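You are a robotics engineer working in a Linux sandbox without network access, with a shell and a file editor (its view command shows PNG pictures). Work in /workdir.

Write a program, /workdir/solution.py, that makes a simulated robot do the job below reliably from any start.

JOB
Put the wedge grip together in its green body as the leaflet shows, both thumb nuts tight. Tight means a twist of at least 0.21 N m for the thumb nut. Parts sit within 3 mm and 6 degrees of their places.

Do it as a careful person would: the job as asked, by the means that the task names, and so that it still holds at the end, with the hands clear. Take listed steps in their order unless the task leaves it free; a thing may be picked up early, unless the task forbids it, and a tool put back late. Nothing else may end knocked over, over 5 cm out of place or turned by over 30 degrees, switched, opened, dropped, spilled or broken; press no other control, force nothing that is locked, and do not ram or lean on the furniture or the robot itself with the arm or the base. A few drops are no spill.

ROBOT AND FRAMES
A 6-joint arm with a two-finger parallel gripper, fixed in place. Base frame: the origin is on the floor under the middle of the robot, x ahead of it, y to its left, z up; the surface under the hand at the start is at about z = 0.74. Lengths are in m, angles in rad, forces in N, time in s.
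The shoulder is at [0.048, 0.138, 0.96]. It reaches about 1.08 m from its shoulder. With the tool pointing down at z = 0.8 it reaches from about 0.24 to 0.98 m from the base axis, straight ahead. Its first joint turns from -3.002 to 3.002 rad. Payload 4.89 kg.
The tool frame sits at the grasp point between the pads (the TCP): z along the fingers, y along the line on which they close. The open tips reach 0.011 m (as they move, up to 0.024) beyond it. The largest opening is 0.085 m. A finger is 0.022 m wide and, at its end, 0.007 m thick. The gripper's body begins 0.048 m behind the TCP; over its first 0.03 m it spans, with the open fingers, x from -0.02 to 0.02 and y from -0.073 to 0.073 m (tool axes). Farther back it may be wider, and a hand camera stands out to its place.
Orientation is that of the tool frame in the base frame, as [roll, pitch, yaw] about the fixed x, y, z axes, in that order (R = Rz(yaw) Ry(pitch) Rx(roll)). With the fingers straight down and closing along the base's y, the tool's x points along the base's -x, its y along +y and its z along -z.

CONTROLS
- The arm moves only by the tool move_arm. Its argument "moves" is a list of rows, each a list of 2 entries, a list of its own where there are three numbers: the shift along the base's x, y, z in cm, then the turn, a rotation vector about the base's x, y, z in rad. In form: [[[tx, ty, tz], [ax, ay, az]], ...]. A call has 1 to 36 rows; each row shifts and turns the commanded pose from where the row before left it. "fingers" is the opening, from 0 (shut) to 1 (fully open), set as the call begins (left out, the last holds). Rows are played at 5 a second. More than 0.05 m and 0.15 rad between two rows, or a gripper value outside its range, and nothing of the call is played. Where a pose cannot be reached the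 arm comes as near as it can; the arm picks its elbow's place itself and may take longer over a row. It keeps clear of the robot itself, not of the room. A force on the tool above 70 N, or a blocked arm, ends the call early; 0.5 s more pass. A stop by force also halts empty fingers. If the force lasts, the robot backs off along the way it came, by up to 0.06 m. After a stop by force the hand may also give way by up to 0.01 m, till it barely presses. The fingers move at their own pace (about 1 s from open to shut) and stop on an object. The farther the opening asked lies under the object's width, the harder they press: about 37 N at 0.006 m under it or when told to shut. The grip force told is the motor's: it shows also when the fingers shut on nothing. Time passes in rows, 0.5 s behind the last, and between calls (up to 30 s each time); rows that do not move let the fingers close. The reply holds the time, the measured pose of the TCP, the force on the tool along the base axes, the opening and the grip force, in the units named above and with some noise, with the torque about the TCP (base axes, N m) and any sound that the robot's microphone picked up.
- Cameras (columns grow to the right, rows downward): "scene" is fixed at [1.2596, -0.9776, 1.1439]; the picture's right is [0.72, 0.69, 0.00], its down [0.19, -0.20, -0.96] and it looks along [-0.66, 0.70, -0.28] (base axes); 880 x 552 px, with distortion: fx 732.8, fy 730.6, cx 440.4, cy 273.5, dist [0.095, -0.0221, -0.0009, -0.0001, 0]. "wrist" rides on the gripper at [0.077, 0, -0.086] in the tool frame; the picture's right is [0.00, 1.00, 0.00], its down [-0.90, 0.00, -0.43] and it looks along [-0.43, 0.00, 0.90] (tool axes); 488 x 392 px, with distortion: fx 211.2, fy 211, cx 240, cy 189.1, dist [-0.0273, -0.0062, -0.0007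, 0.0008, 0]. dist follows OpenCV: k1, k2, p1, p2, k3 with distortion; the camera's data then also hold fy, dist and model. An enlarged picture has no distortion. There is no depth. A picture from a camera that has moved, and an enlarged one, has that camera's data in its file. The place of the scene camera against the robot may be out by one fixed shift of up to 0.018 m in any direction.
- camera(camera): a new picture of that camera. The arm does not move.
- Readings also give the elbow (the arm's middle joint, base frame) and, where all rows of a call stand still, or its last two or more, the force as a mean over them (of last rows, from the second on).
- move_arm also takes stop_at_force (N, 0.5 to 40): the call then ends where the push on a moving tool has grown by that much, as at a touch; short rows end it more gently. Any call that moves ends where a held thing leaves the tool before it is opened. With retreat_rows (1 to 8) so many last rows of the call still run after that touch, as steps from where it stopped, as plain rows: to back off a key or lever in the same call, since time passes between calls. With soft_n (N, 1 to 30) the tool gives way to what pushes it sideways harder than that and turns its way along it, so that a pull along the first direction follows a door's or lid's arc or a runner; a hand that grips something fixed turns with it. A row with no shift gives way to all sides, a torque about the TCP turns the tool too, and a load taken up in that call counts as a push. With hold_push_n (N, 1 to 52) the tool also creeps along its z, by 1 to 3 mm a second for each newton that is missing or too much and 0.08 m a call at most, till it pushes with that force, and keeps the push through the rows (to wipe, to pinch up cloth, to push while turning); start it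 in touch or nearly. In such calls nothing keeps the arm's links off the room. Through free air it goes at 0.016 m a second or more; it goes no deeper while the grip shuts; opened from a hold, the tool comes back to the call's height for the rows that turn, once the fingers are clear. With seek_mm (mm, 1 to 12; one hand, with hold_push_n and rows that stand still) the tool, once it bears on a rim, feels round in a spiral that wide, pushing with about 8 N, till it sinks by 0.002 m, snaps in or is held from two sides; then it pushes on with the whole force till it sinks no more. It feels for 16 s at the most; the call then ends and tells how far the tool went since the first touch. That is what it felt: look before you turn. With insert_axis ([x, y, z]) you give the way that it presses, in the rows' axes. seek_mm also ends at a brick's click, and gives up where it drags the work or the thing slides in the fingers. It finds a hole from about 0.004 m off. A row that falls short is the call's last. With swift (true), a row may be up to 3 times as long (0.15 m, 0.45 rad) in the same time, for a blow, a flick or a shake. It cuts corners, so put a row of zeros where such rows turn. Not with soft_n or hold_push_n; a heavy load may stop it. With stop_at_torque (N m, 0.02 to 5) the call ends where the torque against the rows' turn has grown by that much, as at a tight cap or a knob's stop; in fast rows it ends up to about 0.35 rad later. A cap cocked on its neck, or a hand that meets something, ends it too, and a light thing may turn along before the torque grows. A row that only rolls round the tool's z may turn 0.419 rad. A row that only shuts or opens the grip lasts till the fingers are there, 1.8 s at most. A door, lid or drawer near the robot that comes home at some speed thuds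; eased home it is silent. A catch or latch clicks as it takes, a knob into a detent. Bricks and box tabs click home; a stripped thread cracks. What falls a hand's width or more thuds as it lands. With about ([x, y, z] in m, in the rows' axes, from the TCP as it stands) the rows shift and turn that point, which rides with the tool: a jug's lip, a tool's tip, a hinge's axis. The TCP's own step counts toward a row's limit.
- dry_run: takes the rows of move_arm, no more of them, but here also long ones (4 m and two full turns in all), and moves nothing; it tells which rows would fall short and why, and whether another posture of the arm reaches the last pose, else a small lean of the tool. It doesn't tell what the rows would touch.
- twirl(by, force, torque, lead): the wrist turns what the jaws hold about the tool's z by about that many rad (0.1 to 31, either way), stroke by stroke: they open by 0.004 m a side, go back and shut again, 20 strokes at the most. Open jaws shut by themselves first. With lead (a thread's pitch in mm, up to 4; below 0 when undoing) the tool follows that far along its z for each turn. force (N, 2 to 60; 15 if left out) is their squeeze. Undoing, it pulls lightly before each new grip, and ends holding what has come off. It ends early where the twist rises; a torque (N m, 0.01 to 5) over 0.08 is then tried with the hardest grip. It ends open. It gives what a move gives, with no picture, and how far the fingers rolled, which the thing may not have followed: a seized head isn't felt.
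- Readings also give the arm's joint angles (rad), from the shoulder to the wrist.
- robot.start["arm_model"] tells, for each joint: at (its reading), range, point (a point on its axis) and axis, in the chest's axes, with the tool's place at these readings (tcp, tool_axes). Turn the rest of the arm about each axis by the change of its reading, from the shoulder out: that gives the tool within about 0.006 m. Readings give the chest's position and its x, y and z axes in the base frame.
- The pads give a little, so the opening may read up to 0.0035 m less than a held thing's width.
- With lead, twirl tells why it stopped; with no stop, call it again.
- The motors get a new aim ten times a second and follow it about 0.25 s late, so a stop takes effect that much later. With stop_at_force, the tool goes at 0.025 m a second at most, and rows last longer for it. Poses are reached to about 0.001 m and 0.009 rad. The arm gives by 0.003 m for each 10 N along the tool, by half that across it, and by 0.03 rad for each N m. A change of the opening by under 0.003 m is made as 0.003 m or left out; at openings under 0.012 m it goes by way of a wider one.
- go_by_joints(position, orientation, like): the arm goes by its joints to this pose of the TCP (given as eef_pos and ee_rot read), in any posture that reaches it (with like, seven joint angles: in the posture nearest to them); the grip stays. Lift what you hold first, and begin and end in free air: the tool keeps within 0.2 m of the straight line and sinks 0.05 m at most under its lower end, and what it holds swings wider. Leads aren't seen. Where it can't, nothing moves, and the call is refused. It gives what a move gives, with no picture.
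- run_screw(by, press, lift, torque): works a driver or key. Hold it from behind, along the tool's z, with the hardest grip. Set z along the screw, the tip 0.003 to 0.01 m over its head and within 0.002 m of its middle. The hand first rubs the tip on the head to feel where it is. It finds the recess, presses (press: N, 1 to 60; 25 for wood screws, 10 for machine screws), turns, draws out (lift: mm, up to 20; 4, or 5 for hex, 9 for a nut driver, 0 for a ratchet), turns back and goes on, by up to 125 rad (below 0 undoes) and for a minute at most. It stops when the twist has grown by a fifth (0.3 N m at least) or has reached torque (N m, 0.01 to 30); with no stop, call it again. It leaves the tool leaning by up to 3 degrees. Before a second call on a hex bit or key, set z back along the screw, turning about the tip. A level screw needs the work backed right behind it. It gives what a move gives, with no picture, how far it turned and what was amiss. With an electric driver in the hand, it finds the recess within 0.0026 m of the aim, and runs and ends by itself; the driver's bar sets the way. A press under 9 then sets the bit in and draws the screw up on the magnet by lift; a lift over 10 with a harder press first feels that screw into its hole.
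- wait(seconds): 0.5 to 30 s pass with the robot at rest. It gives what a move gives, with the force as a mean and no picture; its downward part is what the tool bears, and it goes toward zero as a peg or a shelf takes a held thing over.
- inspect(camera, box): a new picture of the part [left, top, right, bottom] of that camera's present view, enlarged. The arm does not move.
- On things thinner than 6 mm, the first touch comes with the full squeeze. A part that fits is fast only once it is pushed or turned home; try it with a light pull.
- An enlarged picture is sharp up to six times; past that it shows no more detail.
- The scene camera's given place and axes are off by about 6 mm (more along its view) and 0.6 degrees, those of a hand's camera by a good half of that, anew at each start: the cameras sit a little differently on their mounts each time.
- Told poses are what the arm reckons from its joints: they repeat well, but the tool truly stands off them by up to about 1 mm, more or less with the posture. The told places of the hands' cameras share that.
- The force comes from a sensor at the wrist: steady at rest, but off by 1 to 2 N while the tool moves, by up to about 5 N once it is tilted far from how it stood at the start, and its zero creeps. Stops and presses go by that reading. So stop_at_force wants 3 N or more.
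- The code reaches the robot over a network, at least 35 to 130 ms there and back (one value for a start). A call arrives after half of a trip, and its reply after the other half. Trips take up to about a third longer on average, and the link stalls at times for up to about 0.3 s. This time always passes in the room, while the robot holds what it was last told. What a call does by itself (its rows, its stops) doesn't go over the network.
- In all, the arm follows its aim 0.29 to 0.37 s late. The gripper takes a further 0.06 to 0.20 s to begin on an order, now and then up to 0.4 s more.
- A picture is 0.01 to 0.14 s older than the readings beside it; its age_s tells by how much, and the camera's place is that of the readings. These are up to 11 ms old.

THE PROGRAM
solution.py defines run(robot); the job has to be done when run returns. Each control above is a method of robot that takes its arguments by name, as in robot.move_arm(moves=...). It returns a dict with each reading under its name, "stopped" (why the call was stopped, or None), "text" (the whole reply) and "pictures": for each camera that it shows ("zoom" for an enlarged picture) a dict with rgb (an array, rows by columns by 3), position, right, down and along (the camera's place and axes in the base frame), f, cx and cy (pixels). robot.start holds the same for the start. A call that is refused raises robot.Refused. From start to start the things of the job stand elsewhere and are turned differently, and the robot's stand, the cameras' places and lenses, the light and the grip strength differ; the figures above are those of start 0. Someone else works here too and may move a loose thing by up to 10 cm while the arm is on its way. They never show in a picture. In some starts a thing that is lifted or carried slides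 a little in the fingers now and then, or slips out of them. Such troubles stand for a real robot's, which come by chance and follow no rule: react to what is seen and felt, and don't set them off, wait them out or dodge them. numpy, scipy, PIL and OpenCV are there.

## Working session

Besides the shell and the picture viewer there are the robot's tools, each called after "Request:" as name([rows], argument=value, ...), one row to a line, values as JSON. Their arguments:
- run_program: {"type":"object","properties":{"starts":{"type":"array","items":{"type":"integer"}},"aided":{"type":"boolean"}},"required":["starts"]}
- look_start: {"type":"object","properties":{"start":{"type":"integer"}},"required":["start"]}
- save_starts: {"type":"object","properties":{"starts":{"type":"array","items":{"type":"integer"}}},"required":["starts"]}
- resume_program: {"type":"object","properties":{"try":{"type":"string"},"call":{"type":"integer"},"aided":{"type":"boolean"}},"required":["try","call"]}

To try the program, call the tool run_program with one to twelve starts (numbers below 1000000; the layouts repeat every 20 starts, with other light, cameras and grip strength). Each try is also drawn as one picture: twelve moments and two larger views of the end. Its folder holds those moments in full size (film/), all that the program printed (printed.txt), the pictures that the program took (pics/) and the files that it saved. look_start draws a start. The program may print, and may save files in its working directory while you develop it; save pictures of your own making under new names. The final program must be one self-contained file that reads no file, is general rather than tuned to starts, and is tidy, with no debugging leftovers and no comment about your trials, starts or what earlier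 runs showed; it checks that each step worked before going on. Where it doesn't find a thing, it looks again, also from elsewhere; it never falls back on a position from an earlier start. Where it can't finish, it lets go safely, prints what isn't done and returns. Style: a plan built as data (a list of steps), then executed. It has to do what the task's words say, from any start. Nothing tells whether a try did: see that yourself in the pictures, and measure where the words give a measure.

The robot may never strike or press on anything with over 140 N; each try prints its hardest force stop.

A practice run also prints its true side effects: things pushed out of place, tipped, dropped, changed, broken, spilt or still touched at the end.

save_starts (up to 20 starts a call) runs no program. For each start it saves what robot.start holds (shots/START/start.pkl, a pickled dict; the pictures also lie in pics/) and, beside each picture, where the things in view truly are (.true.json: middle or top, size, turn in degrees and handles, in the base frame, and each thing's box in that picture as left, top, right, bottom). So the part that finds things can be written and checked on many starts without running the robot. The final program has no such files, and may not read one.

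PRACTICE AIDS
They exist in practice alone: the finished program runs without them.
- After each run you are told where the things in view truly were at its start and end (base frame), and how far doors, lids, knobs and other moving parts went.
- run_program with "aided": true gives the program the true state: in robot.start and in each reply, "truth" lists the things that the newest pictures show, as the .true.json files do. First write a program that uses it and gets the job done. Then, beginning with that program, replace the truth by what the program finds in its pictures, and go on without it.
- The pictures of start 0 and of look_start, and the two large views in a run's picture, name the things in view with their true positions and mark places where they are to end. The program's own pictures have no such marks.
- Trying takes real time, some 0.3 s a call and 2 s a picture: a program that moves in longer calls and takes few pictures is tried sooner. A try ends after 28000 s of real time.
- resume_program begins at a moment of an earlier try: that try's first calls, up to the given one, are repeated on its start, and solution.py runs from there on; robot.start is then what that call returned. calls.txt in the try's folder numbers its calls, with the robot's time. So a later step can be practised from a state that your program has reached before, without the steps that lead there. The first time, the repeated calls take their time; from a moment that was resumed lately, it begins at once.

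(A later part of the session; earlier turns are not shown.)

```bash
cd /workdir && cat src/45_eyes.py src/50_find.py
```

```text
# ---------------------------------------------------------------- the cameras

class Eyes:
    """Takes pictures, and keeps what is known of how each camera sits on its mount."""

    def __init__(self, robot, arm):
        self.robot, self.arm, self.lenses = robot, arm, robot.start["pictures"]
        self.mounts = {"wrist": np.eye(4), "scene": np.eye(4)}
        self.scene_true = False
        self.fixed = View(self.lenses["scene"], None).told
        self.holder = inv(arm.T) @ View(self.lenses["wrist"], None).told

    def place(self, camera, T):
        """Where a camera is while the tool is at T."""
        return (T @ self.holder if camera == "wrist" else self.fixed) @ self.mounts[camera]

    def frame(self, camera, points):
        """The part of the camera's present view that holds these points; None if they are out of it."""
        lens = self.lenses[camera]
        q = apply(inv(self.place(camera, self.arm.T)), points)
        q = np.clip(q[:, :2] / np.maximum(q[:, 2:], 0.01), -1.5, 1.5)
        pixels = q * (1 + lens["dist"][0] * np.sum(q * q, 1, keepdims=True)) * lens["f"] + [lens["cx"], lens["cy"]]
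        size = np.array(lens["rgb"].shape[1::-1])
        low, high = np.maximum(pixels.min(0) - 4, 0), np.minimum(pixels.max(0) + 4, size)
        if np.any(high <= low):
            return None
        half = size / 2 * np.clip(np.max((high - low) / size), 1 / 6, 1)
        middle = np.clip((low + high) / 2, half, size - half)
        return [int(round(v)) for v in np.r_[middle - half, middle + half]]

    def take(self, camera, points=None):
        """A picture, enlarged to these points if any are given."""
        part = None if points is None else self.frame(camera, points)
        if part is None:
            picture = self.robot.camera(camera=camera)["pictures"][camera]
        else:
            picture = self.robot.inspect(camera=camera, box=part)["pictures"]["zoom"]
        return View(picture, self.mounts[camera], hand_hulls(self.arm.T, self.arm.width))

    def station(self, target, away, heading, slant, tilt=0.0):
        """The tool's pose that puts the hand's camera so far from the target.

        The camera stands toward the heading as seen from the tool, and its ray slants that much
        from the tool's axis; a tilt lifts the camera's side of the hand.
        """
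        R = rot(heading * EZ) @ rot(np.pi * EX) @ rot(tilt * EY)
        ray = R @ [-np.sin(slant), 0, np.cos(slant)]
        return pose(target - away * ray - R @ self.holder[:3, 3], R)


# ---------------------------------------------------------------- finding things

SURE = 0.6


def upright(spot, yaw):
    return pose(spot, rot(yaw * EZ))


def yaw_of(T):
    return np.arctan2(T[1, 0], T[0, 0])


def block(T, half):
    """The corners of a box round a pose."""
    return apply(T, np.array(list(itertools.product((-1, 1), repeat=3))) * half)


def green_tint(light, red, blue):
    return (red < -0.17) & (blue < 0.02)


def cloth_tint(light, red, blue):
    return (blue < -0.5) & (red < 0.22)


def find_standing(shape, views, spot, shifts, yaws, slack, screens=(), lift=0.01):
    """The best supported pose of a big thing that stands on the table near a spot, and its support."""
    found = []
    for guess in best_guesses(shape, views, [upright(spot, yaw) for yaw in yaws], shifts, slack, 5, screens):
        T = fit(shape, views, guess, narrowing(1.5 * slack, MM), level(0.02, 0.1, lift), screens)
        found.append((T, support(shape, views, T, screens, 0.5 * MM)))
    return max(found, key=lambda item: item[1])


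def find_body(view, table):
    """The body's pose from one view, and its support."""
    spots = np.array([0.6, 0, table]) + grid(0.8, 0.008)
    spots = spots[view.sees(spots + 0.02 * EZ)]
    green = cv2.blur(view.tinted(green_tint, np.median(view.rgb, (0, 1))), (31, 31))
    spots = spots[view.sample(green, spots + 0.02 * EZ) > 0.25]
    if not len(spots):
        return None, 0.0
    return find_standing(BODY, [view], spots.mean(0), spots - spots.mean(0), np.radians(np.arange(0, 360, 7.5)), 0.005)


def table_grey(view, spot):
    """The colour of the bare table round a spot."""
    points = spot + grid(0.45, 0.01)
    colours = view.sample(np.moveaxis(view.rgb, 2, 0), points[view.sees(points)]).T + 3.0
    gaudy = colours.max(1) / colours.min(1)
    return np.median(colours[gaudy <= np.percentile(gaudy, 30)], 0)


def best_views(views, point, screens, most=3, least=480):
    """The sharpest views that show a point, each from a place of its own."""
    chosen, ring = [], point + grid(0.025, 0.008)
    for view in sorted(views, key=lambda v: -v.scale(point)):
        if len(chosen) < most and view.scale(point) > least and view.inside(view.project(ring), 3).all() and view.sees(ring, screens).mean() > 0.4 \
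                and all(np.linalg.norm(view.eye - v.eye) > 0.02 for v in chosen):
            chosen.append(view)
    return chosen


class Part(Thing):
    """A part of the grip; one that is in its place has its seat in the body's frame."""

    def __init__(self, kind, T, berth=2 * MM):
        super().__init__(kind.shape, T, berth)
        self.kind, self.seat, self.sure = kind, None, False


class Room:
    """What stands where, and the looking that finds it out."""

    def __init__(self, arm, eyes):
        self.arm, self.eyes = arm, eyes
        self.body = self.leaflet = self.leaflet_seen = self.grey = None
        self.boards, self.clutter, self.parts, self.refuted = {}, {}, [], []

    def things(self, *but):
        known = [self.body, self.leaflet, *self.boards.values(), *self.clutter.values(), *self.parts]
        return [thing for thing in known if thing is not None and thing not in but]

    def screens(self, *but):
        return [hull for thing in self.things(*but) if thing.least < 0 for hull in thing.hulls]

    def floor(self, spots):
        """The spots, each at the height of what a part would rest on there."""
        slabs = [board.hulls[0] for board in self.boards.values()]
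        slabs += [RACK.at(board.T) for board in self.boards.values() if board.shape is PIN_BOARD]
        spots = np.c_[spots[:, :2], np.full(len(spots), self.arm.table)]
        for slab in slabs:
            top = slab.corners[:, 2].max()
            spots[slab.gap(np.c_[spots[:, :2], np.full(len(spots), top - 2 * MM)]) < 0, 2] = top
        return spots

    # ------------------------------------------------------------ going and looking

    def go(self, goal, held=None, grip=None):
        """Goes to a pose by a clear way, with a part in the hand or without; whether there was one."""
        load = None if held is None else (held.shape, grip)
        hang = 0.04 if held is None else goal[2, 3] - apply(goal @ grip, held.shape.corners)[:, 2].min()
        legs = self.arm.route(goal, self.things(held), self.arm.width, load, self.arm.table + 0.055 + hang)
        if legs is None:
            return False
        stopped = self.arm.travel(legs, 3 if held is None else 2)
        if stopped:
            raise Trouble(f"the arm was stopped on its way ({stopped})")
        self.watch_leaflet()
        return True

    def brush(self, T):
        """The cost of a pose at which the robot's shoulder would touch the leaflet."""
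        gap = self.arm.shoulder_gap(T, self.leaflet)
        return 0.0 if gap > 2 * MM else 1.5 - 60 * gap

    def watch_leaflet(self):
        """Follows the leaflet where the shoulder may have nudged it."""
        if self.leaflet_seen is not None and self.brush(self.arm.aim):
            seen = self.fit_leaflet(self.eyes.take("scene"), self.leaflet_seen)
            self.leaflet.put(seen @ inv(self.leaflet_seen) @ self.leaflet.T)
            self.leaflet_seen = seen

    def fit_leaflet(self, view, T):
        return fit(LEAFLET, [view], T, narrowing(0.006, MM), level(0.01, 0.03, 1e-5), self.screens(self.leaflet))

    def stand(self, target, away, others=(), tilts=(0, 0.35, -0.2, -0.45), but=None):
        """Brings the hand's camera to where it sees the target, from another side than these other places."""
        things, screens, here = self.things(), self.screens(but), self.arm.joints(self.arm.aim)
        ring, stations = target + 0.01 * EZ + grid(0.02, 0.01), []
        for heading, slant, tilt in itertools.product(np.arange(0, 6.28, 0.393), (0.1, 0.3, 0.5), tilts):
            T = self.eyes.station(target, away, heading, slant, tilt)
            q, eye = self.arm.joints(T), self.eyes.place("wrist", T)[:3, 3]
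            if q is not None:
                ray = unit(eye - target)
                alike = sum(max(0, 0.7 - np.arccos(min(ray @ unit(other - target), 1))) for other in others)
                hidden = np.any([h.hides(ring, eye) for h in screens if h.in_way(target, 0.03, eye)] + [[False] * len(ring)], 0)
                swing = 0 if here is None else np.abs(q - here).max()
                stations.append((4 * alike + 4 * hidden.mean() + 0.25 * swing + 0.5 * abs(slant - tilt - 0.3)
                                 + 2 * self.brush(T), T))
        stations = [T for _, T in sorted(stations, key=lambda item: item[0])]
        free = (T for room in (0.015, 0.004) for T in stations
                if self.arm.arm_gap(T, things) > room and self.arm.hand_gap(T, self.arm.width, things) > 0.02)
        if not any(self.go(T) for T in itertools.islice(free, 6)):
            raise Trouble("the camera cannot be brought into view")

    def shoot(self, spot, half):
        """From where the hand stands: the whole view, and enlarged ones that cover a square round a spot."""
        count = 2 if half > 0.18 else 1
        axes = upright(spot, yaw_of(self.arm.T))
        tiles = [block(axes @ pose((x, y, 0.02)), [half / count + 0.02] * 2 + [0.02])
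                 for x, y in itertools.product((np.arange(count) - (count - 1) / 2) * half, repeat=2)]
        return [self.eyes.take("wrist")] + [self.eyes.take("wrist", tile) for tile in tiles]

    # ------------------------------------------------------------ the body and what stands round it

    def find_fixtures(self, views, rough):
        """Finds the leaflet and the tub, which stand behind the body and beside it."""
        B, berth = self.body.T, 0.02 if rough else 0.001
        yaws = yaw_of(B) + np.radians(np.arange(-24, 25, 4))
        for name, shape, place in (("leaflet", LEAFLET, (0, 0.25, 0)), ("tub", TUB, (0.48, 0.05, 0))):
            T, score = find_standing(shape, views, apply(B, place), grid(0.15, 0.008), yaws, 0.007, self.body.hulls,
                                     0.01 if rough else 0.001)
            T[2, 3] = self.arm.table
            if score > 0.3 and shape is LEAFLET:
                self.leaflet = Thing(shape, T, berth)
            elif score > 0.3:
                self.clutter.update(tub=Thing(shape, T, berth + 0.004), washing=Thing(WASHING, T, soft=True))

    def true_cameras(self):
        """Finds the body, and by it how the two cameras sit on their mounts."""
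        for camera in ("scene", "wrist", "scene", "wrist", "scene", "wrist"):
            view = self.eyes.take(camera)
            B, score = find_body(view, self.arm.table)
            if score > 0.5:
                break
            if camera == "wrist":
                swung = turned(self.arm.aim, -0.6 * np.sign(self.arm.aim[1, 3]) * EZ, self.arm.foot)
                self.arm.straight(pose((*swung[:2, 3], self.arm.table + 0.35), swung[:3, :3]))
        else:
            raise Trouble("the green body is not to be seen")
        self.body = Thing(BODY, B, 0.02)
        self.find_fixtures([view], rough=True)
        self.body.put(shifted(B, (self.arm.table - B[2, 3]) * EZ))
        top, views = self.body.T @ pose((0, 0, 0.035)), []
        for away, tilt in ((0.28, 0), (0.22, 0.45), (0.28, 0), (0.22, 0.45)):
            self.stand(top[:3, 3], away, [v.eye for v in views], (tilt,), self.body)
            views.append(self.eyes.take("wrist", block(top, [0.12, 0.075, 0.035])))
        B, _ = find_standing(BODY, views, self.body.T[:3, 3], grid(0.04, 0.003), [yaw_of(B)], 0.004)
        B = fit(BODY, views, B, narrowing(0.005) + [0.25 * MM] * 2, level(0.02, 0.1, 0.01), mount=self.eyes.mounts["wrist"])
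        if min(support(BODY, [view], B) for view in views) < 0.45:
            raise Trouble("the hand's camera does not bear out where the body stands")
        self.body, self.arm.table = Thing(BODY, B), B[2, 3]
        return views

    def true_scene_camera(self):
        view, mount = self.eyes.take("scene", block(self.body.T @ pose((0, 0, 0.035)), [0.13, 0.08, 0.05])), self.eyes.mounts["scene"]
        B = self.body.T
        seen, _ = find_standing(BODY, [view], B[:3, 3], grid(0.05, 0.003), [yaw_of(B)], 0.002, lift=0.02)
        mount[:3, 3] += view.told[:3, :3].T @ (B[:3, 3] - seen[:3, 3])
        fit(BODY, [view], B, narrowing(0.002), loose(1e-5, 1e-5), mount=mount)
        self.eyes.scene_true = bool(support(BODY, [view], B) > 0.55)

    def find_boards(self, views):
        B, screens = self.body.T, self.body.hulls + (self.leaflet.hulls if self.leaflet else [])
        for shape, side in ((JAW_BOARD, -1), (PIN_BOARD, 1)):
            spot = apply(B, (0.255 * side, 0, 0))
            wide = best_views([v for v in views if v.whole], spot, screens, least=0)
            T, score = find_standing(shape, wide, spot, grid(0.13, 0.007), yaw_of(B) + np.radians(np.arange(-90, 90, 4)),
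                                     0.006, screens, 0.001)
            if score > 0.45:
                self.boards[side] = Thing(shape, fit(shape, views, T, narrowing(0.002), level(0.01, 0.05, 1e-4), screens), 0.5 * MM)

    def find_cloth(self, views):
        """A heap of cloth is kept as a soft thing round what shows its colour."""
        spots = self.body.T[:3, 3] + 0.03 * EZ + grid(0.8, 0.01)
        votes = np.zeros(len(spots))
        for view in (v for v in views if v.whole):
            shown = view.sample(cv2.blur(view.tinted(cloth_tint, self.grey), (15, 15)), spots) > 0.6
            votes += view.sees(spots, self.screens()) * np.where(shown, 1, -0.7)
        spots = spots[votes > 0.2]
        if len(spots) > 30:
            spots = spots[np.linalg.norm(spots - np.median(spots, 0), axis=1) < 0.12]
        if len(spots) > 30:
            rim = circle(0, 0, np.sqrt(len(spots) * 100 / np.pi) + 30, 12)
            self.clutter["cloth"] = Thing(Shape([prism(rim, 0, 100, 30)], step=4 * MM), pose(spots.mean(0) - 0.03 * EZ), soft=True)

    # ------------------------------------------------------------ the loose parts

    def judge(self, kind, views, T, screens):
        """How well the views bear out a part at this pose, by its edges and its colour."""
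        shares = [0.0]
        for view in views:
            inner = apply(T, 0.75 * (kind.shape.frame - kind.shape.middle) + kind.shape.middle)
            inner = inner[view.sees(inner, screens)]
            if len(inner) > 10:
                shares.append(view.share(kind.tint, self.grey, inner))
        return support(kind.shape, views, T, screens, 0.4 * MM) - 0.4 * max(0, 0.5 - max(shares))

    def locate(self, kind, views, spot, radius, ups, screens):
        """The best pose of a part that rests near a spot, flat or aslant, and its score."""
        def best_of(poses, give, count):
            guesses = best_guesses(kind.shape, views, poses, grid(radius, 2 * MM), 2 * MM, count, screens)
            fits = [fit(kind.shape, views, T, narrowing(3 * MM, 0.4 * MM), give, screens) for T in guesses]
            return [(self.judge(kind, views, T, screens), T) for T in fits]

        heights = np.unique(self.floor(spot + grid(kind.shape.radius, 0.005))[:, 2])
        lies = [R for up in ups for R in kind.lies(up)]
        found = [item for z in heights for item in
                 best_of([kind.resting(R, np.r_[spot[:2], z]) for R in lies], level(0.01, 0.3, 0.7 * MM), 4)]
        if max(score for score, _ in found) < (0.8 if len(heights) > 1 else SURE):
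            slants = [rot(0.22 * rot(a * EZ) @ EX) for a in np.arange(6) * np.pi / 3]
            aslant = best_of([kind.resting(S @ R, np.r_[spot[:2], heights[0]]) for R in lies for S in slants],
                             [0.01, 0.01, 0.003, 0.2, 0.2, 0.3], 8)
            found += [(score - 0.04, T) for score, T in aslant]
        return max(found, key=lambda item: item[0])

    def likely_spots(self, kind, views, spots, up, screens):
        """The spots that show the kind's colour, and corners round them, in a good share of the views."""
        points = spots + 0.8 * np.ptp(kind.shape.corners @ up) * EZ
        votes = np.zeros(len(spots))
        for view in views:
            scale = view.f / max(view.eye[2] - self.arm.table, 0.1)
            tint = cv2.blur(view.tinted(kind.tint, self.grey), (int(0.35 * kind.shape.radius * scale) | 1,) * 2)
            near = np.ones((2 * int(0.8 * kind.shape.radius * scale) + 1,) * 2, np.uint8)
            edges = np.array([cv2.dilate(edges, near) for edges in view.edges])
            busy = np.minimum(edges, np.roll(edges, BINS // 2, 0)).max(0)
            here = (view.sample(tint, points) > 0.45) & ((view.sample(busy, points) > 45) | (kind in (PUSHER, PLATE)))
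            sharp = view.f / np.maximum(view.local(points)[:, 2], 0.01) > 480
            votes += sharp * view.sees(points, screens) * np.where(here, 1, -0.5)
        return spots[votes > 0.4]

    def detect(self, kind, views, spots, ups, wanted):
        """Adds the parts of a kind that the views show at these spots, up to the number wanted."""
        screens, spots = self.screens(), self.floor(spots)
        solid = [h for thing in self.things(*self.boards.values()) if thing.least < 0 for h in thing.hulls]
        spots = spots[np.min([h.gap(spots + 5 * MM * EZ) for h in solid], 0) > 3 * MM]
        for other, place in self.refuted:
            if other is kind:
                spots = spots[np.linalg.norm(spots[:, :2] - place[:2], axis=1) > 0.012]
        leads = []
        for up in ups:
            likely = self.likely_spots(kind, views, spots, up, screens)
            cells = np.floor(likely / [0.07, 0.07, 0.004])
            for cell in np.unique(cells, axis=0):
                group = likely[np.all(cells == cell, 1)]
                middle = group.mean(0)
                seeing = best_views(views, middle + 0.02 * EZ, screens, 2)
                if seeing:
                    scores = sweep(kind.shape, seeing, [kind.resting(R, middle) for R in kind.lies(up)],
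                                   group - middle, 3 * MM, screens).max(0)
                    leads.append((scores.max(), group[scores.argmax()]))
        tried, found = [], []
        for _, spot in sorted(leads, key=lambda lead: -lead[0]):
            if len(tried) == wanted + 4 or sum(score > 0.75 for score, _ in found) == wanted:
                break
            seeing = best_views(views, spot + 0.02 * EZ, screens)
            if seeing and all(np.linalg.norm(spot - other) > 0.015 for other in tried) \
                    and all(part.gap(spot[None] + 5 * MM * EZ) > 0 for _, part in found):
                tried.append(spot)
                score, T = self.locate(kind, seeing, spot, 0.012, ups, screens)
                found.append((score, Part(kind, T)))
                found[-1][1].sure = score > 0.68 and len(seeing) > 1
        for score, part in sorted(found, key=lambda item: -item[0]):
            if wanted and score > SURE - 0.05 and all(other.gap(part.frame) > -7 * MM and other.gap(part.middle[None]) > 0
                                                      for other in self.parts):
                self.parts.append(part)
                wanted -= 1

    def missing(self, kind):
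        return kind.count - sum(part.kind is kind for part in self.parts)

    def detect_all(self, views, wider):
        """Adds the missing parts, looking near the body and at their usual sides up, or wider."""
        spots = grid(0.62 if wider else 0.5, 0.004)
        spots = apply(self.body.T, spots[np.abs(spots[:, 1]) < (0.4 if wider else 0.28)] + (-0.06, 0.05, 0))
        for kind in KINDS:
            if kind is PIN and 1 in self.boards and self.missing(kind):
                sockets = apply(self.boards[1].T, np.c_[SOCKETS, [0, 0]] * MM)
                self.detect(kind, views, np.vstack([s + grid(0.004, 0.002) for s in sockets]), [EZ], self.missing(kind))
            if self.missing(kind) and (wider or kind is not PIN):
                self.detect(kind, views, spots, kind.ups if wider else kind.ups[:kind.usual], self.missing(kind))

    def survey(self, views=(), wanted=KINDS):
        """Looks over the table, again and from other sides, till all parts of the wanted kinds are found."""
        self.parts, self.refuted = [part for part in self.parts if part.seat is not None], []
        B, views, taken = self.body.T, list(views), {}
        areas = [((0.25, 0), 0.14, 0.3), ((0, 0.06), 0.15, 0.32), ((-0.3, 0.02), 0.27, 0.4)]
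        wider = [((0.3, 0), 0.22, 0.36), ((0, -0.2), 0.25, 0.38), ((0, 0.1), 0.22, 0.36), ((-0.35, 0), 0.33, 0.45)]
        for round_ in range(3):
            for (x, y), half, away in wider if round_ else areas:
                spot = apply(B, (x, y, 0))
                for _ in range(1 if round_ else 2):
                    self.stand(spot, away, taken.setdefault(round(x * 3), []))
                    shots = self.shoot(spot, half)
                    taken[round(x * 3)].append(shots[0].eye)
                    views += shots
            if self.grey is None:
                self.true_scene_camera()
                wholes = [v for v in views if v.whole]
                self.grey = np.median([table_grey(view, B[:3, 3]) for view in wholes], 0)
                wholes.append(self.eyes.take("scene"))
                self.find_fixtures(wholes, rough=False)
                self.leaflet_seen = self.leaflet and self.fit_leaflet(wholes[-1], self.leaflet.T)
            self.find_boards(views)
            self.find_cloth(views)
            self.detect_all(views, round_)
            for part in [p for p in self.parts if not p.sure]:
                self.confirm(part)
            if not any(self.missing(kind) for kind in wanted):
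                return

    def examine(self, part, views):
        """Finds a part anew, above all by the last of these views; whether it is about where it was thought to be."""
        screens, last = self.screens(part), views[-1:]

        def refined(T, views):
            T = fit(part.shape, views, T, narrowing(2 * MM), [0.005, 0.005, 0.002, 0.05, 0.05, 0.1], screens)
            T = fit(part.shape, last, self.settled(part.kind, T), narrowing(MM), level(0.002, 0.02, 0.1 * MM), screens)
            return self.judge(part.kind, last, T, screens), T

        score, T = refined(part.T, views)
        if score < 0.7:
            other = refined(self.locate(part.kind, last, part.middle, 0.016, part.kind.ups, screens)[1], last)
            if other[0] > score + 0.05:
                score, T = other
        if score < SURE - 0.05:
            return False
        part.put(T)
        part.sure, part.berth = True, 0.0
        return True

    def settled(self, kind, T):
        """The pose laid flat on what is under it, if it is all but that."""
        flat, middle = kind.levelled(T[:3, :3]), apply(T, kind.shape.middle)
        S = kind.resting(flat, self.floor(middle[None])[0])
        rise = np.abs(apply(S, kind.shape.corners)[:, 2] - apply(T, kind.shape.corners)[:, 2])
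        return S if angle_between(S, T) < 0.035 and rise.max() < 2 * MM else T

    def confirm(self, part):
        """Looks at a doubtful part from close by, from two sides at need, and drops it if it is not there."""
        eyes = []
        try:
            for _ in range(2):
                self.stand(part.middle, 0.2, eyes, but=part)
                view = self.close_view(part)
                if self.examine(part, [view]):
                    return
                eyes.append(view.eye)
        except Trouble as trouble:
            print(f"looking at a {part.kind.name}: {trouble}")
        self.parts.remove(part)
        self.refuted.append((part.kind, part.middle))

    def close_view(self, part):
        return self.eyes.take("wrist", block(pose(part.middle), [0.7 * part.shape.radius + 0.014] * 2 + [0.02]))

    def search(self, kind, spot):
        """Looks round a spot, then everywhere, for a part that is no longer where it was."""
        spot, views = np.r_[spot[:2], self.arm.table], []
        for _ in range(2):
            self.stand(spot, 0.3, [v.eye for v in views[:1]])
            views += self.shoot(spot, 0.15)
        for part in [p for p in self.parts if p.seat is None]:
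            seeing = best_views(views, part.middle, self.screens(part))
            if seeing and self.judge(part.kind, seeing, fit(part.shape, seeing, part.T, narrowing(2 * MM, 0.4 * MM),
                                                            loose(0.003, 0.05), self.screens(part)), self.screens(part)) < 0.45:
                self.parts.remove(part)
        for other in sorted(KINDS, key=lambda k: k is not kind):
            if self.missing(other):
                self.detect(other, views, spot + grid(0.2, 0.003), other.ups, self.missing(other))
        if self.missing(kind):
            self.survey(wanted=[kind])

    def reckon_body(self, screens):
        """Takes the body, and all that goes by it, to be where the hand's camera now sees it; gives the view."""
        views = [self.eyes.take("wrist", block(self.body.T @ pose((0, 0, 0.04)), [0.1, 0.056, 0.02]))]
        B = fit(BODY, views, self.body.T, narrowing(1.5 * MM), [0.002, 0.002, 0.5 * MM, 0.002, 0.002, 0.005], screens)
        if support(BODY, views, B, screens) < 0.4:
            B, score = find_standing(BODY, views, B[:3, 3], grid(0.11, 0.004), yaw_of(B) + np.arange(-4, 5) * 0.08, 0.003,
                                     screens, 0.001)
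            if score < 0.4:
                raise Trouble("the body is not where it was")
        change = B @ inv(self.body.T)
        for thing in [self.body] + [part for part in self.parts if part.seat is not None]:
            thing.put(change @ thing.T)
        if np.linalg.norm(apply(change, self.body.middle) - self.body.middle) < 3 * MM:
            mount = self.eyes.mounts["scene"]
            mount[:] = inv(self.eyes.fixed) @ change @ self.eyes.fixed @ mount
        return views
```

```bash
cd /workdir && cat src/60_grasp.py src/70_job.py src/80_plan.py
```

```text
# ---------------------------------------------------------------- choosing grasps

HOVER, LIFT = pose((0, 0, -0.06)), 0.04
Move = collections.namedtuple("Move", "cost start grasp opening end release seats")


class Planner:
    """Chooses how to take a part: straight to its seat if it can be, else to a free spot to take it anew."""

    def __init__(self, arm, room):
        self.arm, self.room, self.failed = arm, room, []

    def strain(self, part, T, grasp, widest=0.007):
        """The cost of having the hand round a part that is at T, and the opening to use; no room costs infinity."""
        tool, things = T @ grasp.pose, self.room.things(part)
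        q = self.arm.joints(tool) if tool[2, 2] < -0.3 else None
        if q is None:
            return np.inf, None
        links = min(self.arm.arm_gap(S, things) for S in (tool, tool @ HOVER, shifted(tool, LIFT * EZ)))
        shut = min(self.arm.hand_gap(S, grasp.width, things) for S in (tool, shifted(tool, LIFT * EZ))) if links > 0 else -1
        cost = 0.5 * (1 + tool[2, 2]) + 20 * max(0.03 - links, 0) + max(abs(q[5]) - 2.6, 0) + 0.02 * abs(q[5])
        cost += self.room.brush(tool) + sum(distance(tool, S) < 0.012 and angle_between(tool, S) < 0.2 for S in self.failed)
        best = np.inf, None
        for spare in (widest, 0.004, 0.0025) if shut > 0.3 * MM else ():
            opening = min(grasp.width + 2 * spare, OPEN)
            gap = min(shut, self.arm.hand_gap(tool, opening, things), self.arm.hand_gap(tool @ HOVER, opening, things))
            tight = 100 * (widest - spare) + 300 * max(0.003 - gap, 0)
            if gap > 0.3 * MM and cost + tight < best[0] and self.arm.hand_gap(tool, opening, [Thing(part.shape, T)]) > 0:
                best = cost + tight, opening
        return best

    def easiest(self, part, poses, grasp, widest=0.007):
        """Of these poses of the part: the least strain, the pose that has it, and the opening."""
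        tried = [(*self.strain(part, T, grasp, widest), T) for T in poses]
        cost, opening, T = min(tried, key=lambda item: item[0])
        return cost, T, opening

    def direct(self, part, seat, like=None):
        """The best move from where the part is into its seat; None if there is none."""
        moves, same = [], [pose(R=S) for S in part.kind.same]
        for grasp in part.kind.holds if like is None else [like.grasp]:
            first, start, opening = self.easiest(part, [part.T @ S for S in same], grasp)
            if first < np.inf:
                second, end, release = self.easiest(part, [seat @ S for S in same], grasp, 0.004)
                moves.append(Move(grasp.cost + first + second, start, grasp, opening, end, release, True))
        return min((move for move in moves if move.cost < np.inf), key=lambda move: move.cost, default=None)

    def free_spot(self, part):
        """The spot before the body that has most room round it and is easy to reach."""
        things = [t for t in self.room.things(part) if t not in self.room.boards.values()]
        spots = apply(self.room.body.T, [(x, y, 0) for x in (-0.08, -0.04, 0, 0.04, 0.08) for y in (-0.13, -0.16, -0.2)])

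        def merit(spot):
            over = self.room.eyes.station(spot, 0.15, np.arctan2(spot[1], spot[0]) + np.pi, 0.5)
            edges = min([t.gap(spot[None] + 4 * MM * EZ) for t in self.room.boards.values()] + [0.06])
            return (min(min(t.gap(spot[None] + 0.02 * EZ) for t in things), 0.09) + edges
                    + 2 * min(self.arm.arm_gap(shifted(over, 0.03 * unit(spot * [1, 1, 0])), things), 0.03)
                    - 0.05 * np.linalg.norm(spot[:2]))
        return max(spots, key=merit)

    def carry_over(self, part, ups, spot):
        """The best move that lays the part at a spot with one of these sides up; None if there is none."""
        kind, options = part.kind, []
        turns = [S for S in kind.same if S[2, 2] > 0][:kind.spins]
        for S in turns:
            start = part.T @ pose(R=S)
            tools = start @ np.array([g.pose for g in kind.pinch_grasps])
            for up in ups:
                there = np.array([up @ S @ g.pose[:3, :3] for g in kind.pinch_grasps])
                fair = (np.maximum(tools[:, 2, 2], there[:, 2]) < -0.4) & (np.abs(tools[:, 2, 1]) < 0.45) & (np.abs(there[:, 1]) < 0.3)
                options += [(kind.pinch_grasps[i].cost + 0.5 * (2 + tools[i, 2, 2] + there[i, 2]), start, kind.pinch_grasps[i], S.T @ up)
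                            for i in np.nonzero(fair)[0]]
        best, outward = None, np.arctan2(spot[1], spot[0])
        for least, start, grasp, up in sorted(options, key=lambda option: option[0]):
            if best is not None and least > best.cost - 0.15:
                break
            R = Rotation.align_vectors([EZ], [up])[0].as_matrix()
            lowest = min(apply(T @ grasp.pose, hand_boxes(round(grasp.width / 2 / MM, 1))[1])[:, 2].min()
                         for T in (start, kind.resting(R, spot)))
            first, opening = self.strain(part, start, grasp) if lowest > self.arm.table + MM else (np.inf, None)
            if first < np.inf and (best is None or grasp.cost + first < best.cost):
                ends = [kind.resting(rot((outward + k * np.pi / 4) * EZ) @ R, spot) for k in range(8)]
                second, end, release = self.easiest(part, ends, grasp)
                if grasp.cost + first + second < (np.inf if best is None else best.cost):
                    best = Move(grasp.cost + first + second, start, grasp, opening, end, release, False)
        return best

    def choose(self, part, seat):
        """The next move for a part that is to end in this seat; None if it cannot be taken."""
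        move = self.direct(part, seat)
        if move is not None and move.cost < 2.5:
            return move
        ups, counts = part.kind.regrasps(seat[2, :3])
        now, spot = counts[np.argmax(ups @ part.T[2, :3])], self.free_spot(part)
        parked = np.linalg.norm(part.middle[:2] - spot[:2]) < 0.04
        for count in range(max(now - 1, 0), now + (not parked)):
            other = self.carry_over(part, ups[counts == count], spot)
            if other is not None and (move is None or other.cost < move.cost - 1):
                return other
        return move

    def again(self, part, seat, move):
        """The same move for a part that has been seen more exactly, or another if that one won't do."""
        start = part.kind.likest(part.T, move.start)
        cost, opening = self.strain(part, start, move.grasp)
        if cost < move.cost + 0.3 and angle_between(start, move.start) < 0.35:
            return move._replace(start=start, opening=opening)
        return self.choose(part, seat)


# ---------------------------------------------------------------- doing the work

Step = collections.namedtuple("Step", "name kind seat lead finish")
PITCH, TIGHT = 1.25, 0.3


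class Fitter:
    """Takes the parts one by one and puts them in their seats."""

    def __init__(self, robot):
        self.robot, self.arm = robot, Arm(robot)
        self.eyes = Eyes(robot, self.arm)
        self.room = Room(self.arm, self.eyes)
        self.planner = Planner(self.arm, self.room)
        self.held = self.grip = self.held_width = None

    def look_round(self):
        self.room.survey(self.room.true_cameras())

    # ------------------------------------------------------------ taking and letting go

    def holding(self):
        return self.held is not None and self.arm.width > max(self.held_width - 0.012, 0.003)

    def creep(self, T, force):
        """Goes straight to a pose, stopping at a touch; whether it did."""
        return bool(self.arm.follow(self.arm.line(self.arm.aim, T, 0.004), stop_at_force=force))

    def seen_again(self, part, views):
        if not self.room.examine(part, views):
            self.room.parts.remove(part)
            self.room.search(part.kind, part.middle)
            raise Trouble(f"the {part.kind.name} was not where it had been seen")

    def give_up(self, tool, why):
        self.planner.failed.append(tool)
        raise Trouble(why)

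    def carry(self, T):
        """Brings the held part to a pose."""
        if not self.room.go(T @ inv(self.grip), self.held, self.grip):
            self.give_up(T @ inv(self.grip), f"there is no clear way for the {self.held.kind.name}")

    def take(self, part, seat, move):
        """Looks at a part from two sides, and grips and lifts it; gives the move that was begun."""
        arm, room = self.arm, self.room
        room.stand(part.middle, 0.19, [self.eyes.place("wrist", move.start @ move.grasp.pose @ HOVER)[:3, 3]], but=part)
        views = [room.close_view(part)]
        self.seen_again(part, views)
        for _ in range(3):
            move = self.planner.again(part, seat, move)
            if move is None:
                raise Trouble(f"there is no room to take the {part.kind.name}")
            tool = move.start @ move.grasp.pose
            if len(views) > 1 and distance(tool @ HOVER, arm.aim) < 0.01 and angle_between(tool, arm.aim) < 0.15:
                break
            arm.fingers(move.opening)
            if not room.go(tool @ HOVER):
                self.give_up(tool, f"there is no clear way to the {part.kind.name}")
            views.append(room.close_view(part))
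            self.seen_again(part, views)
        tool = part.kind.likest(part.T, move.start) @ move.grasp.pose
        arm.fingers(move.opening)
        arm.straight(tool @ HOVER)
        if self.creep(tool, 6) and distance(arm.T, tool) > 2.5 * MM:
            self.creep(tool @ HOVER, 20)
            self.give_up(tool, f"the fingers met something on their way to the {part.kind.name}")
        arm.fingers(0)
        self.held, self.held_width = part, arm.width
        self.grip = inv(arm.T) @ part.kind.likest(part.T, move.start)
        self.grip[1, 3] = inv(move.grasp.pose)[1, 3]
        if not -0.0045 < arm.width - move.grasp.width < 0.0025:
            self.let_go(move.opening)
            self.give_up(tool, f"the fingers shut to {self.held_width:.3f} m on the {part.kind.name}")
        if self.creep(shifted(arm.aim, LIFT * EZ), 18) and self.holding():
            self.let_go(move.opening)
            raise Trouble(f"the {part.kind.name} does not come up")
        return move

    def let_go(self, opening):
        """Opens the fingers and draws them back from the part."""
        part, self.held = self.held, None
        part.put(self.arm.T @ self.grip)
        self.arm.fingers(opening)
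        self.creep(self.arm.aim @ pose((0, 0, -0.025)), 12)
        self.arm.straight(self.arm.aim @ pose((0, 0, -0.03)))

    # ------------------------------------------------------------ the part in the hand

    def look_at_grip(self):
        """Measures how the held part sits between the fingers; gives the hand camera's view."""
        part, tool = self.held, self.arm.T
        if not self.holding():
            raise Trouble(f"the {part.kind.name} has left the fingers")
        guess, axes = tool @ self.grip, tool[:3, :3]
        room_round = apply(guess, part.shape.corners)
        room_round = np.vstack([room_round + d for d in 0.012 * np.vstack([np.eye(3), -np.eye(3)])])
        views = [self.eyes.take("wrist", room_round)]
        if self.eyes.scene_true and np.linalg.norm(guess[:3, 3] - self.room.body.middle) < 0.25:
            views.append(self.eyes.take("scene", room_round))
        screens = self.room.screens(part)
        swung = [turned(guess, a * axes[:, 1], apply(tool, (0, 0, 0.018))) for a in np.arange(-5, 6) * 0.09]
        slid = grid(0.014, 0.001)[:, [0, 2, 1]] @ axes.T
        found = []
        for T, handicap in [(guess, 0)] + [(T, 0.03) for T in best_guesses(part.shape, views, swung, slid, MM, 3, screens)]:
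            T = fit(part.shape, views, T, narrowing(1.5 * MM), [2 * MM, 0.4 * MM, MM, 0.01, 0.05, part.kind.twist], screens, axes)
            found.append((support(part.shape, views, T, screens) - handicap, T))
        score, T = max(found, key=lambda item: item[0])
        if score > 0.35:
            self.grip = inv(tool) @ T
        part.put(tool @ self.grip)
        return views

    def set_down(self, end, opening):
        """Puts the held part down on the table."""
        self.carry(shifted(end, 0.025 * EZ))
        self.look_at_grip()
        tool = end @ inv(self.grip)
        if self.arm.hand_gap(tool, self.arm.width, self.room.things(self.held)) < 0 or self.arm.joints(tool) is None:
            tool = shifted(self.arm.aim, -0.025 * EZ)
        self.arm.straight(shifted(tool, 0.02 * EZ))
        self.creep(shifted(tool, -0.02 * EZ), 4)
        self.let_go(opening)

    # ------------------------------------------------------------ seating

    def seat_of(self, step):
        """Where a step's part belongs: jaws and pins go by their carrier as it stands."""
        seat = self.room.body.T @ step.seat
        host = self.host_of(step)
        return seat if host is None else host.T @ inv(self.room.body.T @ host.seat) @ seat

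    def host_of(self, step):
        carriers = [p for p in self.room.parts if p.kind is CARRIER and p.seat is not None and p.seat[0, 3] * step.seat[0, 3] > 0]
        return carriers[0] if carriers and step.kind in (JAW, PIN) else None

    def line_up(self, step, end, height):
        """Brings the held part to a height over its seat, by what the cameras show of both; gives the seat."""
        arm, room, part = self.arm, self.room, self.held
        for _ in range(4):
            part.put(arm.T @ self.grip)
            wide = room.reckon_body(room.screens(room.body))
            views = self.look_at_grip()
            host = self.host_of(step)
            if host is not None:
                host.put(fit(host.shape, views + wide, host.T, narrowing(MM), level(0.5 * MM, 0.01, 0.2 * MM), room.screens(host)))
            end = part.kind.likest(self.seat_of(step), end)
            if part.kind in (PIN, NUT):
                end = end @ pose(R=rot(rotvec(end[:3, :3].T @ part.T[:3, :3])[2] * EZ))
            tool = end @ inv(self.grip)
            if arm.hand_gap(tool, arm.width, room.things(part)) < -1.2 * MM or tool[2, 2] > -0.96 or arm.joints(tool) is None:
                raise Trouble(f"the {part.kind.name} has shifted too far in the fingers")
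            above = shifted(end, height * EZ)
            arm.straight(above @ inv(self.grip))
            if distance(above, part.T) < 1.2 * MM and angle_between(above, part.T) < 0.025:
                break
        return end

    def height_over(self, end):
        return (self.arm.T @ self.grip)[2, 3] - end[2, 3]

    def insert(self, step, move):
        """Lowers the held part into its seat, giving way where it catches."""
        arm = self.arm
        end = step.kind.likest(self.seat_of(step), move.end)
        self.carry(shifted(end, (step.lead + 14) * MM * EZ))
        for attempt in range(4):
            end = self.line_up(step, end, (step.lead + 3) * MM)
            start = arm.aim
            for force in (8, 14):
                self.creep(shifted(arm.aim, -(self.height_over(end) + 2 * MM) * EZ), force)
                if force > 8 and attempt and self.holding() and not self.home(step, end):
                    arm.follow([], rest=4, hold_push_n=10, seek_mm=3)
                    arm.aim = arm.T
                if not self.holding():
                    raise Trouble(f"the {step.kind.name} has left the fingers")
                if self.home(step, end):
                    return end
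            self.creep(shifted(arm.aim, (start[2, 3] - arm.aim[2, 3]) * EZ), 25)
        raise Trouble(f"the {step.kind.name} does not go into its seat")

    def home(self, step, end):
        return self.height_over(end) < 1.3 * MM + step.kind.rides

    def check_seat(self, step, part):
        """Looks whether a part that was let go sits in its place; if it seems not to, also from other sides."""
        room, eyes, thought = self.room, [], part.T
        for look in range(3):
            if look:
                room.stand(part.middle, 0.2, eyes, but=part)
                room.reckon_body(room.screens(room.body))
            views, screens = [room.close_view(part)], room.screens(part)
            eyes.append(views[0].eye)
            if self.eyes.scene_true:
                views.append(self.eyes.take("scene", block(pose(part.middle), [0.04] * 3)))
            T = fit(part.shape, views, thought, narrowing(2 * MM), loose(2 * MM, 0.03), screens)
            seat = part.kind.likest(room.body.T @ step.seat, T)
            lean = np.arccos(min(abs(T[2, 2]), 1)) if part.kind in (PIN, NUT) else angle_between(T, seat)
            off = np.linalg.norm(apply(T, part.shape.middle) - apply(seat, part.shape.middle))
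            part.put(T)
            if support(part.shape, views, T, screens, 0.4 * MM) > 0.45 and off < 2.5 * MM and lean < 0.08:
                part.seat = inv(room.body.T) @ seat
                return
        raise Trouble(f"the {part.kind.name} does not sit in its place")

    def release(self, step, end, move):
        self.let_go(move.release)

    def screw_down(self, step, end, move):
        """Turns the nut down its stud till the twist tells that it is tight."""
        arm = self.arm
        for _ in range(6):
            arm.read(self.robot.twirl(by=31, torque=TIGHT, lead=PITCH))
            arm.aim = arm.T
            if arm.reply["stopped"]:
                break
        stopped = arm.reply["stopped"]
        self.grip = inv(arm.T) @ end
        self.let_go(max(move.release, arm.width))
        if "twist" not in str(stopped):
            raise Trouble(f"the thumb nut did not come tight ({stopped})")

    def fit_part(self, step):
        """One go at a step: as many regrasps as the part needs, then into its seat."""
        for _ in range(5):
            seat = self.seat_of(step)
            spare = [p for p in self.room.parts if p.kind is step.kind and p.seat is None]
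            if not spare:
                self.room.survey(wanted=[step.kind])
                raise Trouble(f"no {step.kind.name} was in sight")
            right_way = [p for p in spare if max(p.T[2, :3] @ S @ seat[2, :3] for S in p.kind.same) > -0.7]
            moves = [(self.planner.choose(part, seat), part) for part in right_way or spare]
            moves = [(move, part) for move, part in moves if move is not None]
            if not moves:
                raise Trouble(f"there is no room to take the {step.kind.name}")
            move, part = min(moves, key=lambda item: item[0].cost + (not item[0].seats) * (
                2 + 4 * np.linalg.norm(item[1].middle - item[0].end[:3, 3])))
            move = self.take(part, seat, move)
            if move.seats:
                end = self.insert(step, move)
                step.finish(self, step, end, move)
                return self.check_seat(step, part)
            self.set_down(move.end, move.release)
        raise Trouble(f"the {step.kind.name} could not be brought into the right grip")

    def recover(self):
        """After a trouble: puts down what is held, or looks for what has fallen."""
        arm, part = self.arm, self.held
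        arm.follow([], rest=3)
        if self.holding():
            self.creep(shifted(arm.aim, 0.02 * EZ), 18)
            flat = part.kind.levelled((arm.T @ self.grip)[:3, :3])
            self.set_down(part.kind.resting(flat, self.planner.free_spot(part)), arm.width + 0.014)
        else:
            self.held = None
            self.room.parts.remove(part)
            self.creep(shifted(arm.aim, LIFT * EZ), 10)
            arm.fingers(OPEN)
            self.room.search(part.kind, arm.T[:3, 3])

    def do(self, step):
        """Does a step, with further goes after a trouble; whether it is done."""
        for _ in range(8):
            try:
                if self.held is not None:
                    self.recover()
                self.fit_part(step)
                return True
            except Trouble as trouble:
                print(f"{step.name}: {trouble}")
        return False

    def stand_clear(self):
        self.arm.straight(shifted(self.arm.aim, 0.08 * EZ))


# ---------------------------------------------------------------- the plan

def pair(kind, x, z, lead, finish=Fitter.release, mirror=EZ):
    """The steps for the right and the left one of a pair."""
    return [Step(f"{side} {kind.name}", kind, pose(np.array([sign * x, AXIS_Y, z]) * MM, R), lead, finish)
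            for side, sign, R in (("right", 1, np.eye(3)), ("left", -1, rot(np.pi * mirror)))]


# Each step: the part, its seat in the body's frame, and from how many mm over the seat it may touch.
PLAN = [
    Step(PUSHER.name, PUSHER, pose(np.array([0, 30.5, FLOOR + 17]) * MM), 24, Fitter.release),
    *pair(CARRIER, PIN_X, FLOOR + 17, 34, mirror=EY),
    *pair(JAW, 15.8, SLIDE + 19.5, 30),
    *pair(PIN, PIN_X, FLOOR + 25, 34),
    *pair(PLATE, PIN_X, BOSS + 2.5, 18),
    *pair(NUT, STUD_X, BOSS + 15.5, 13, Fitter.screw_down),
]


def run(robot):
    fitter, left = Fitter(robot), list(PLAN)
    try:
        fitter.look_round()
        while left and fitter.do(left[0]):
            left.pop(0)
    except (Trouble, robot.Refused) as trouble:
        print(f"stopped: {trouble}")
    fitter.stand_clear()
    print("not done: " + ", ".join(step.name for step in left) if left else "the wedge grip is together")
```

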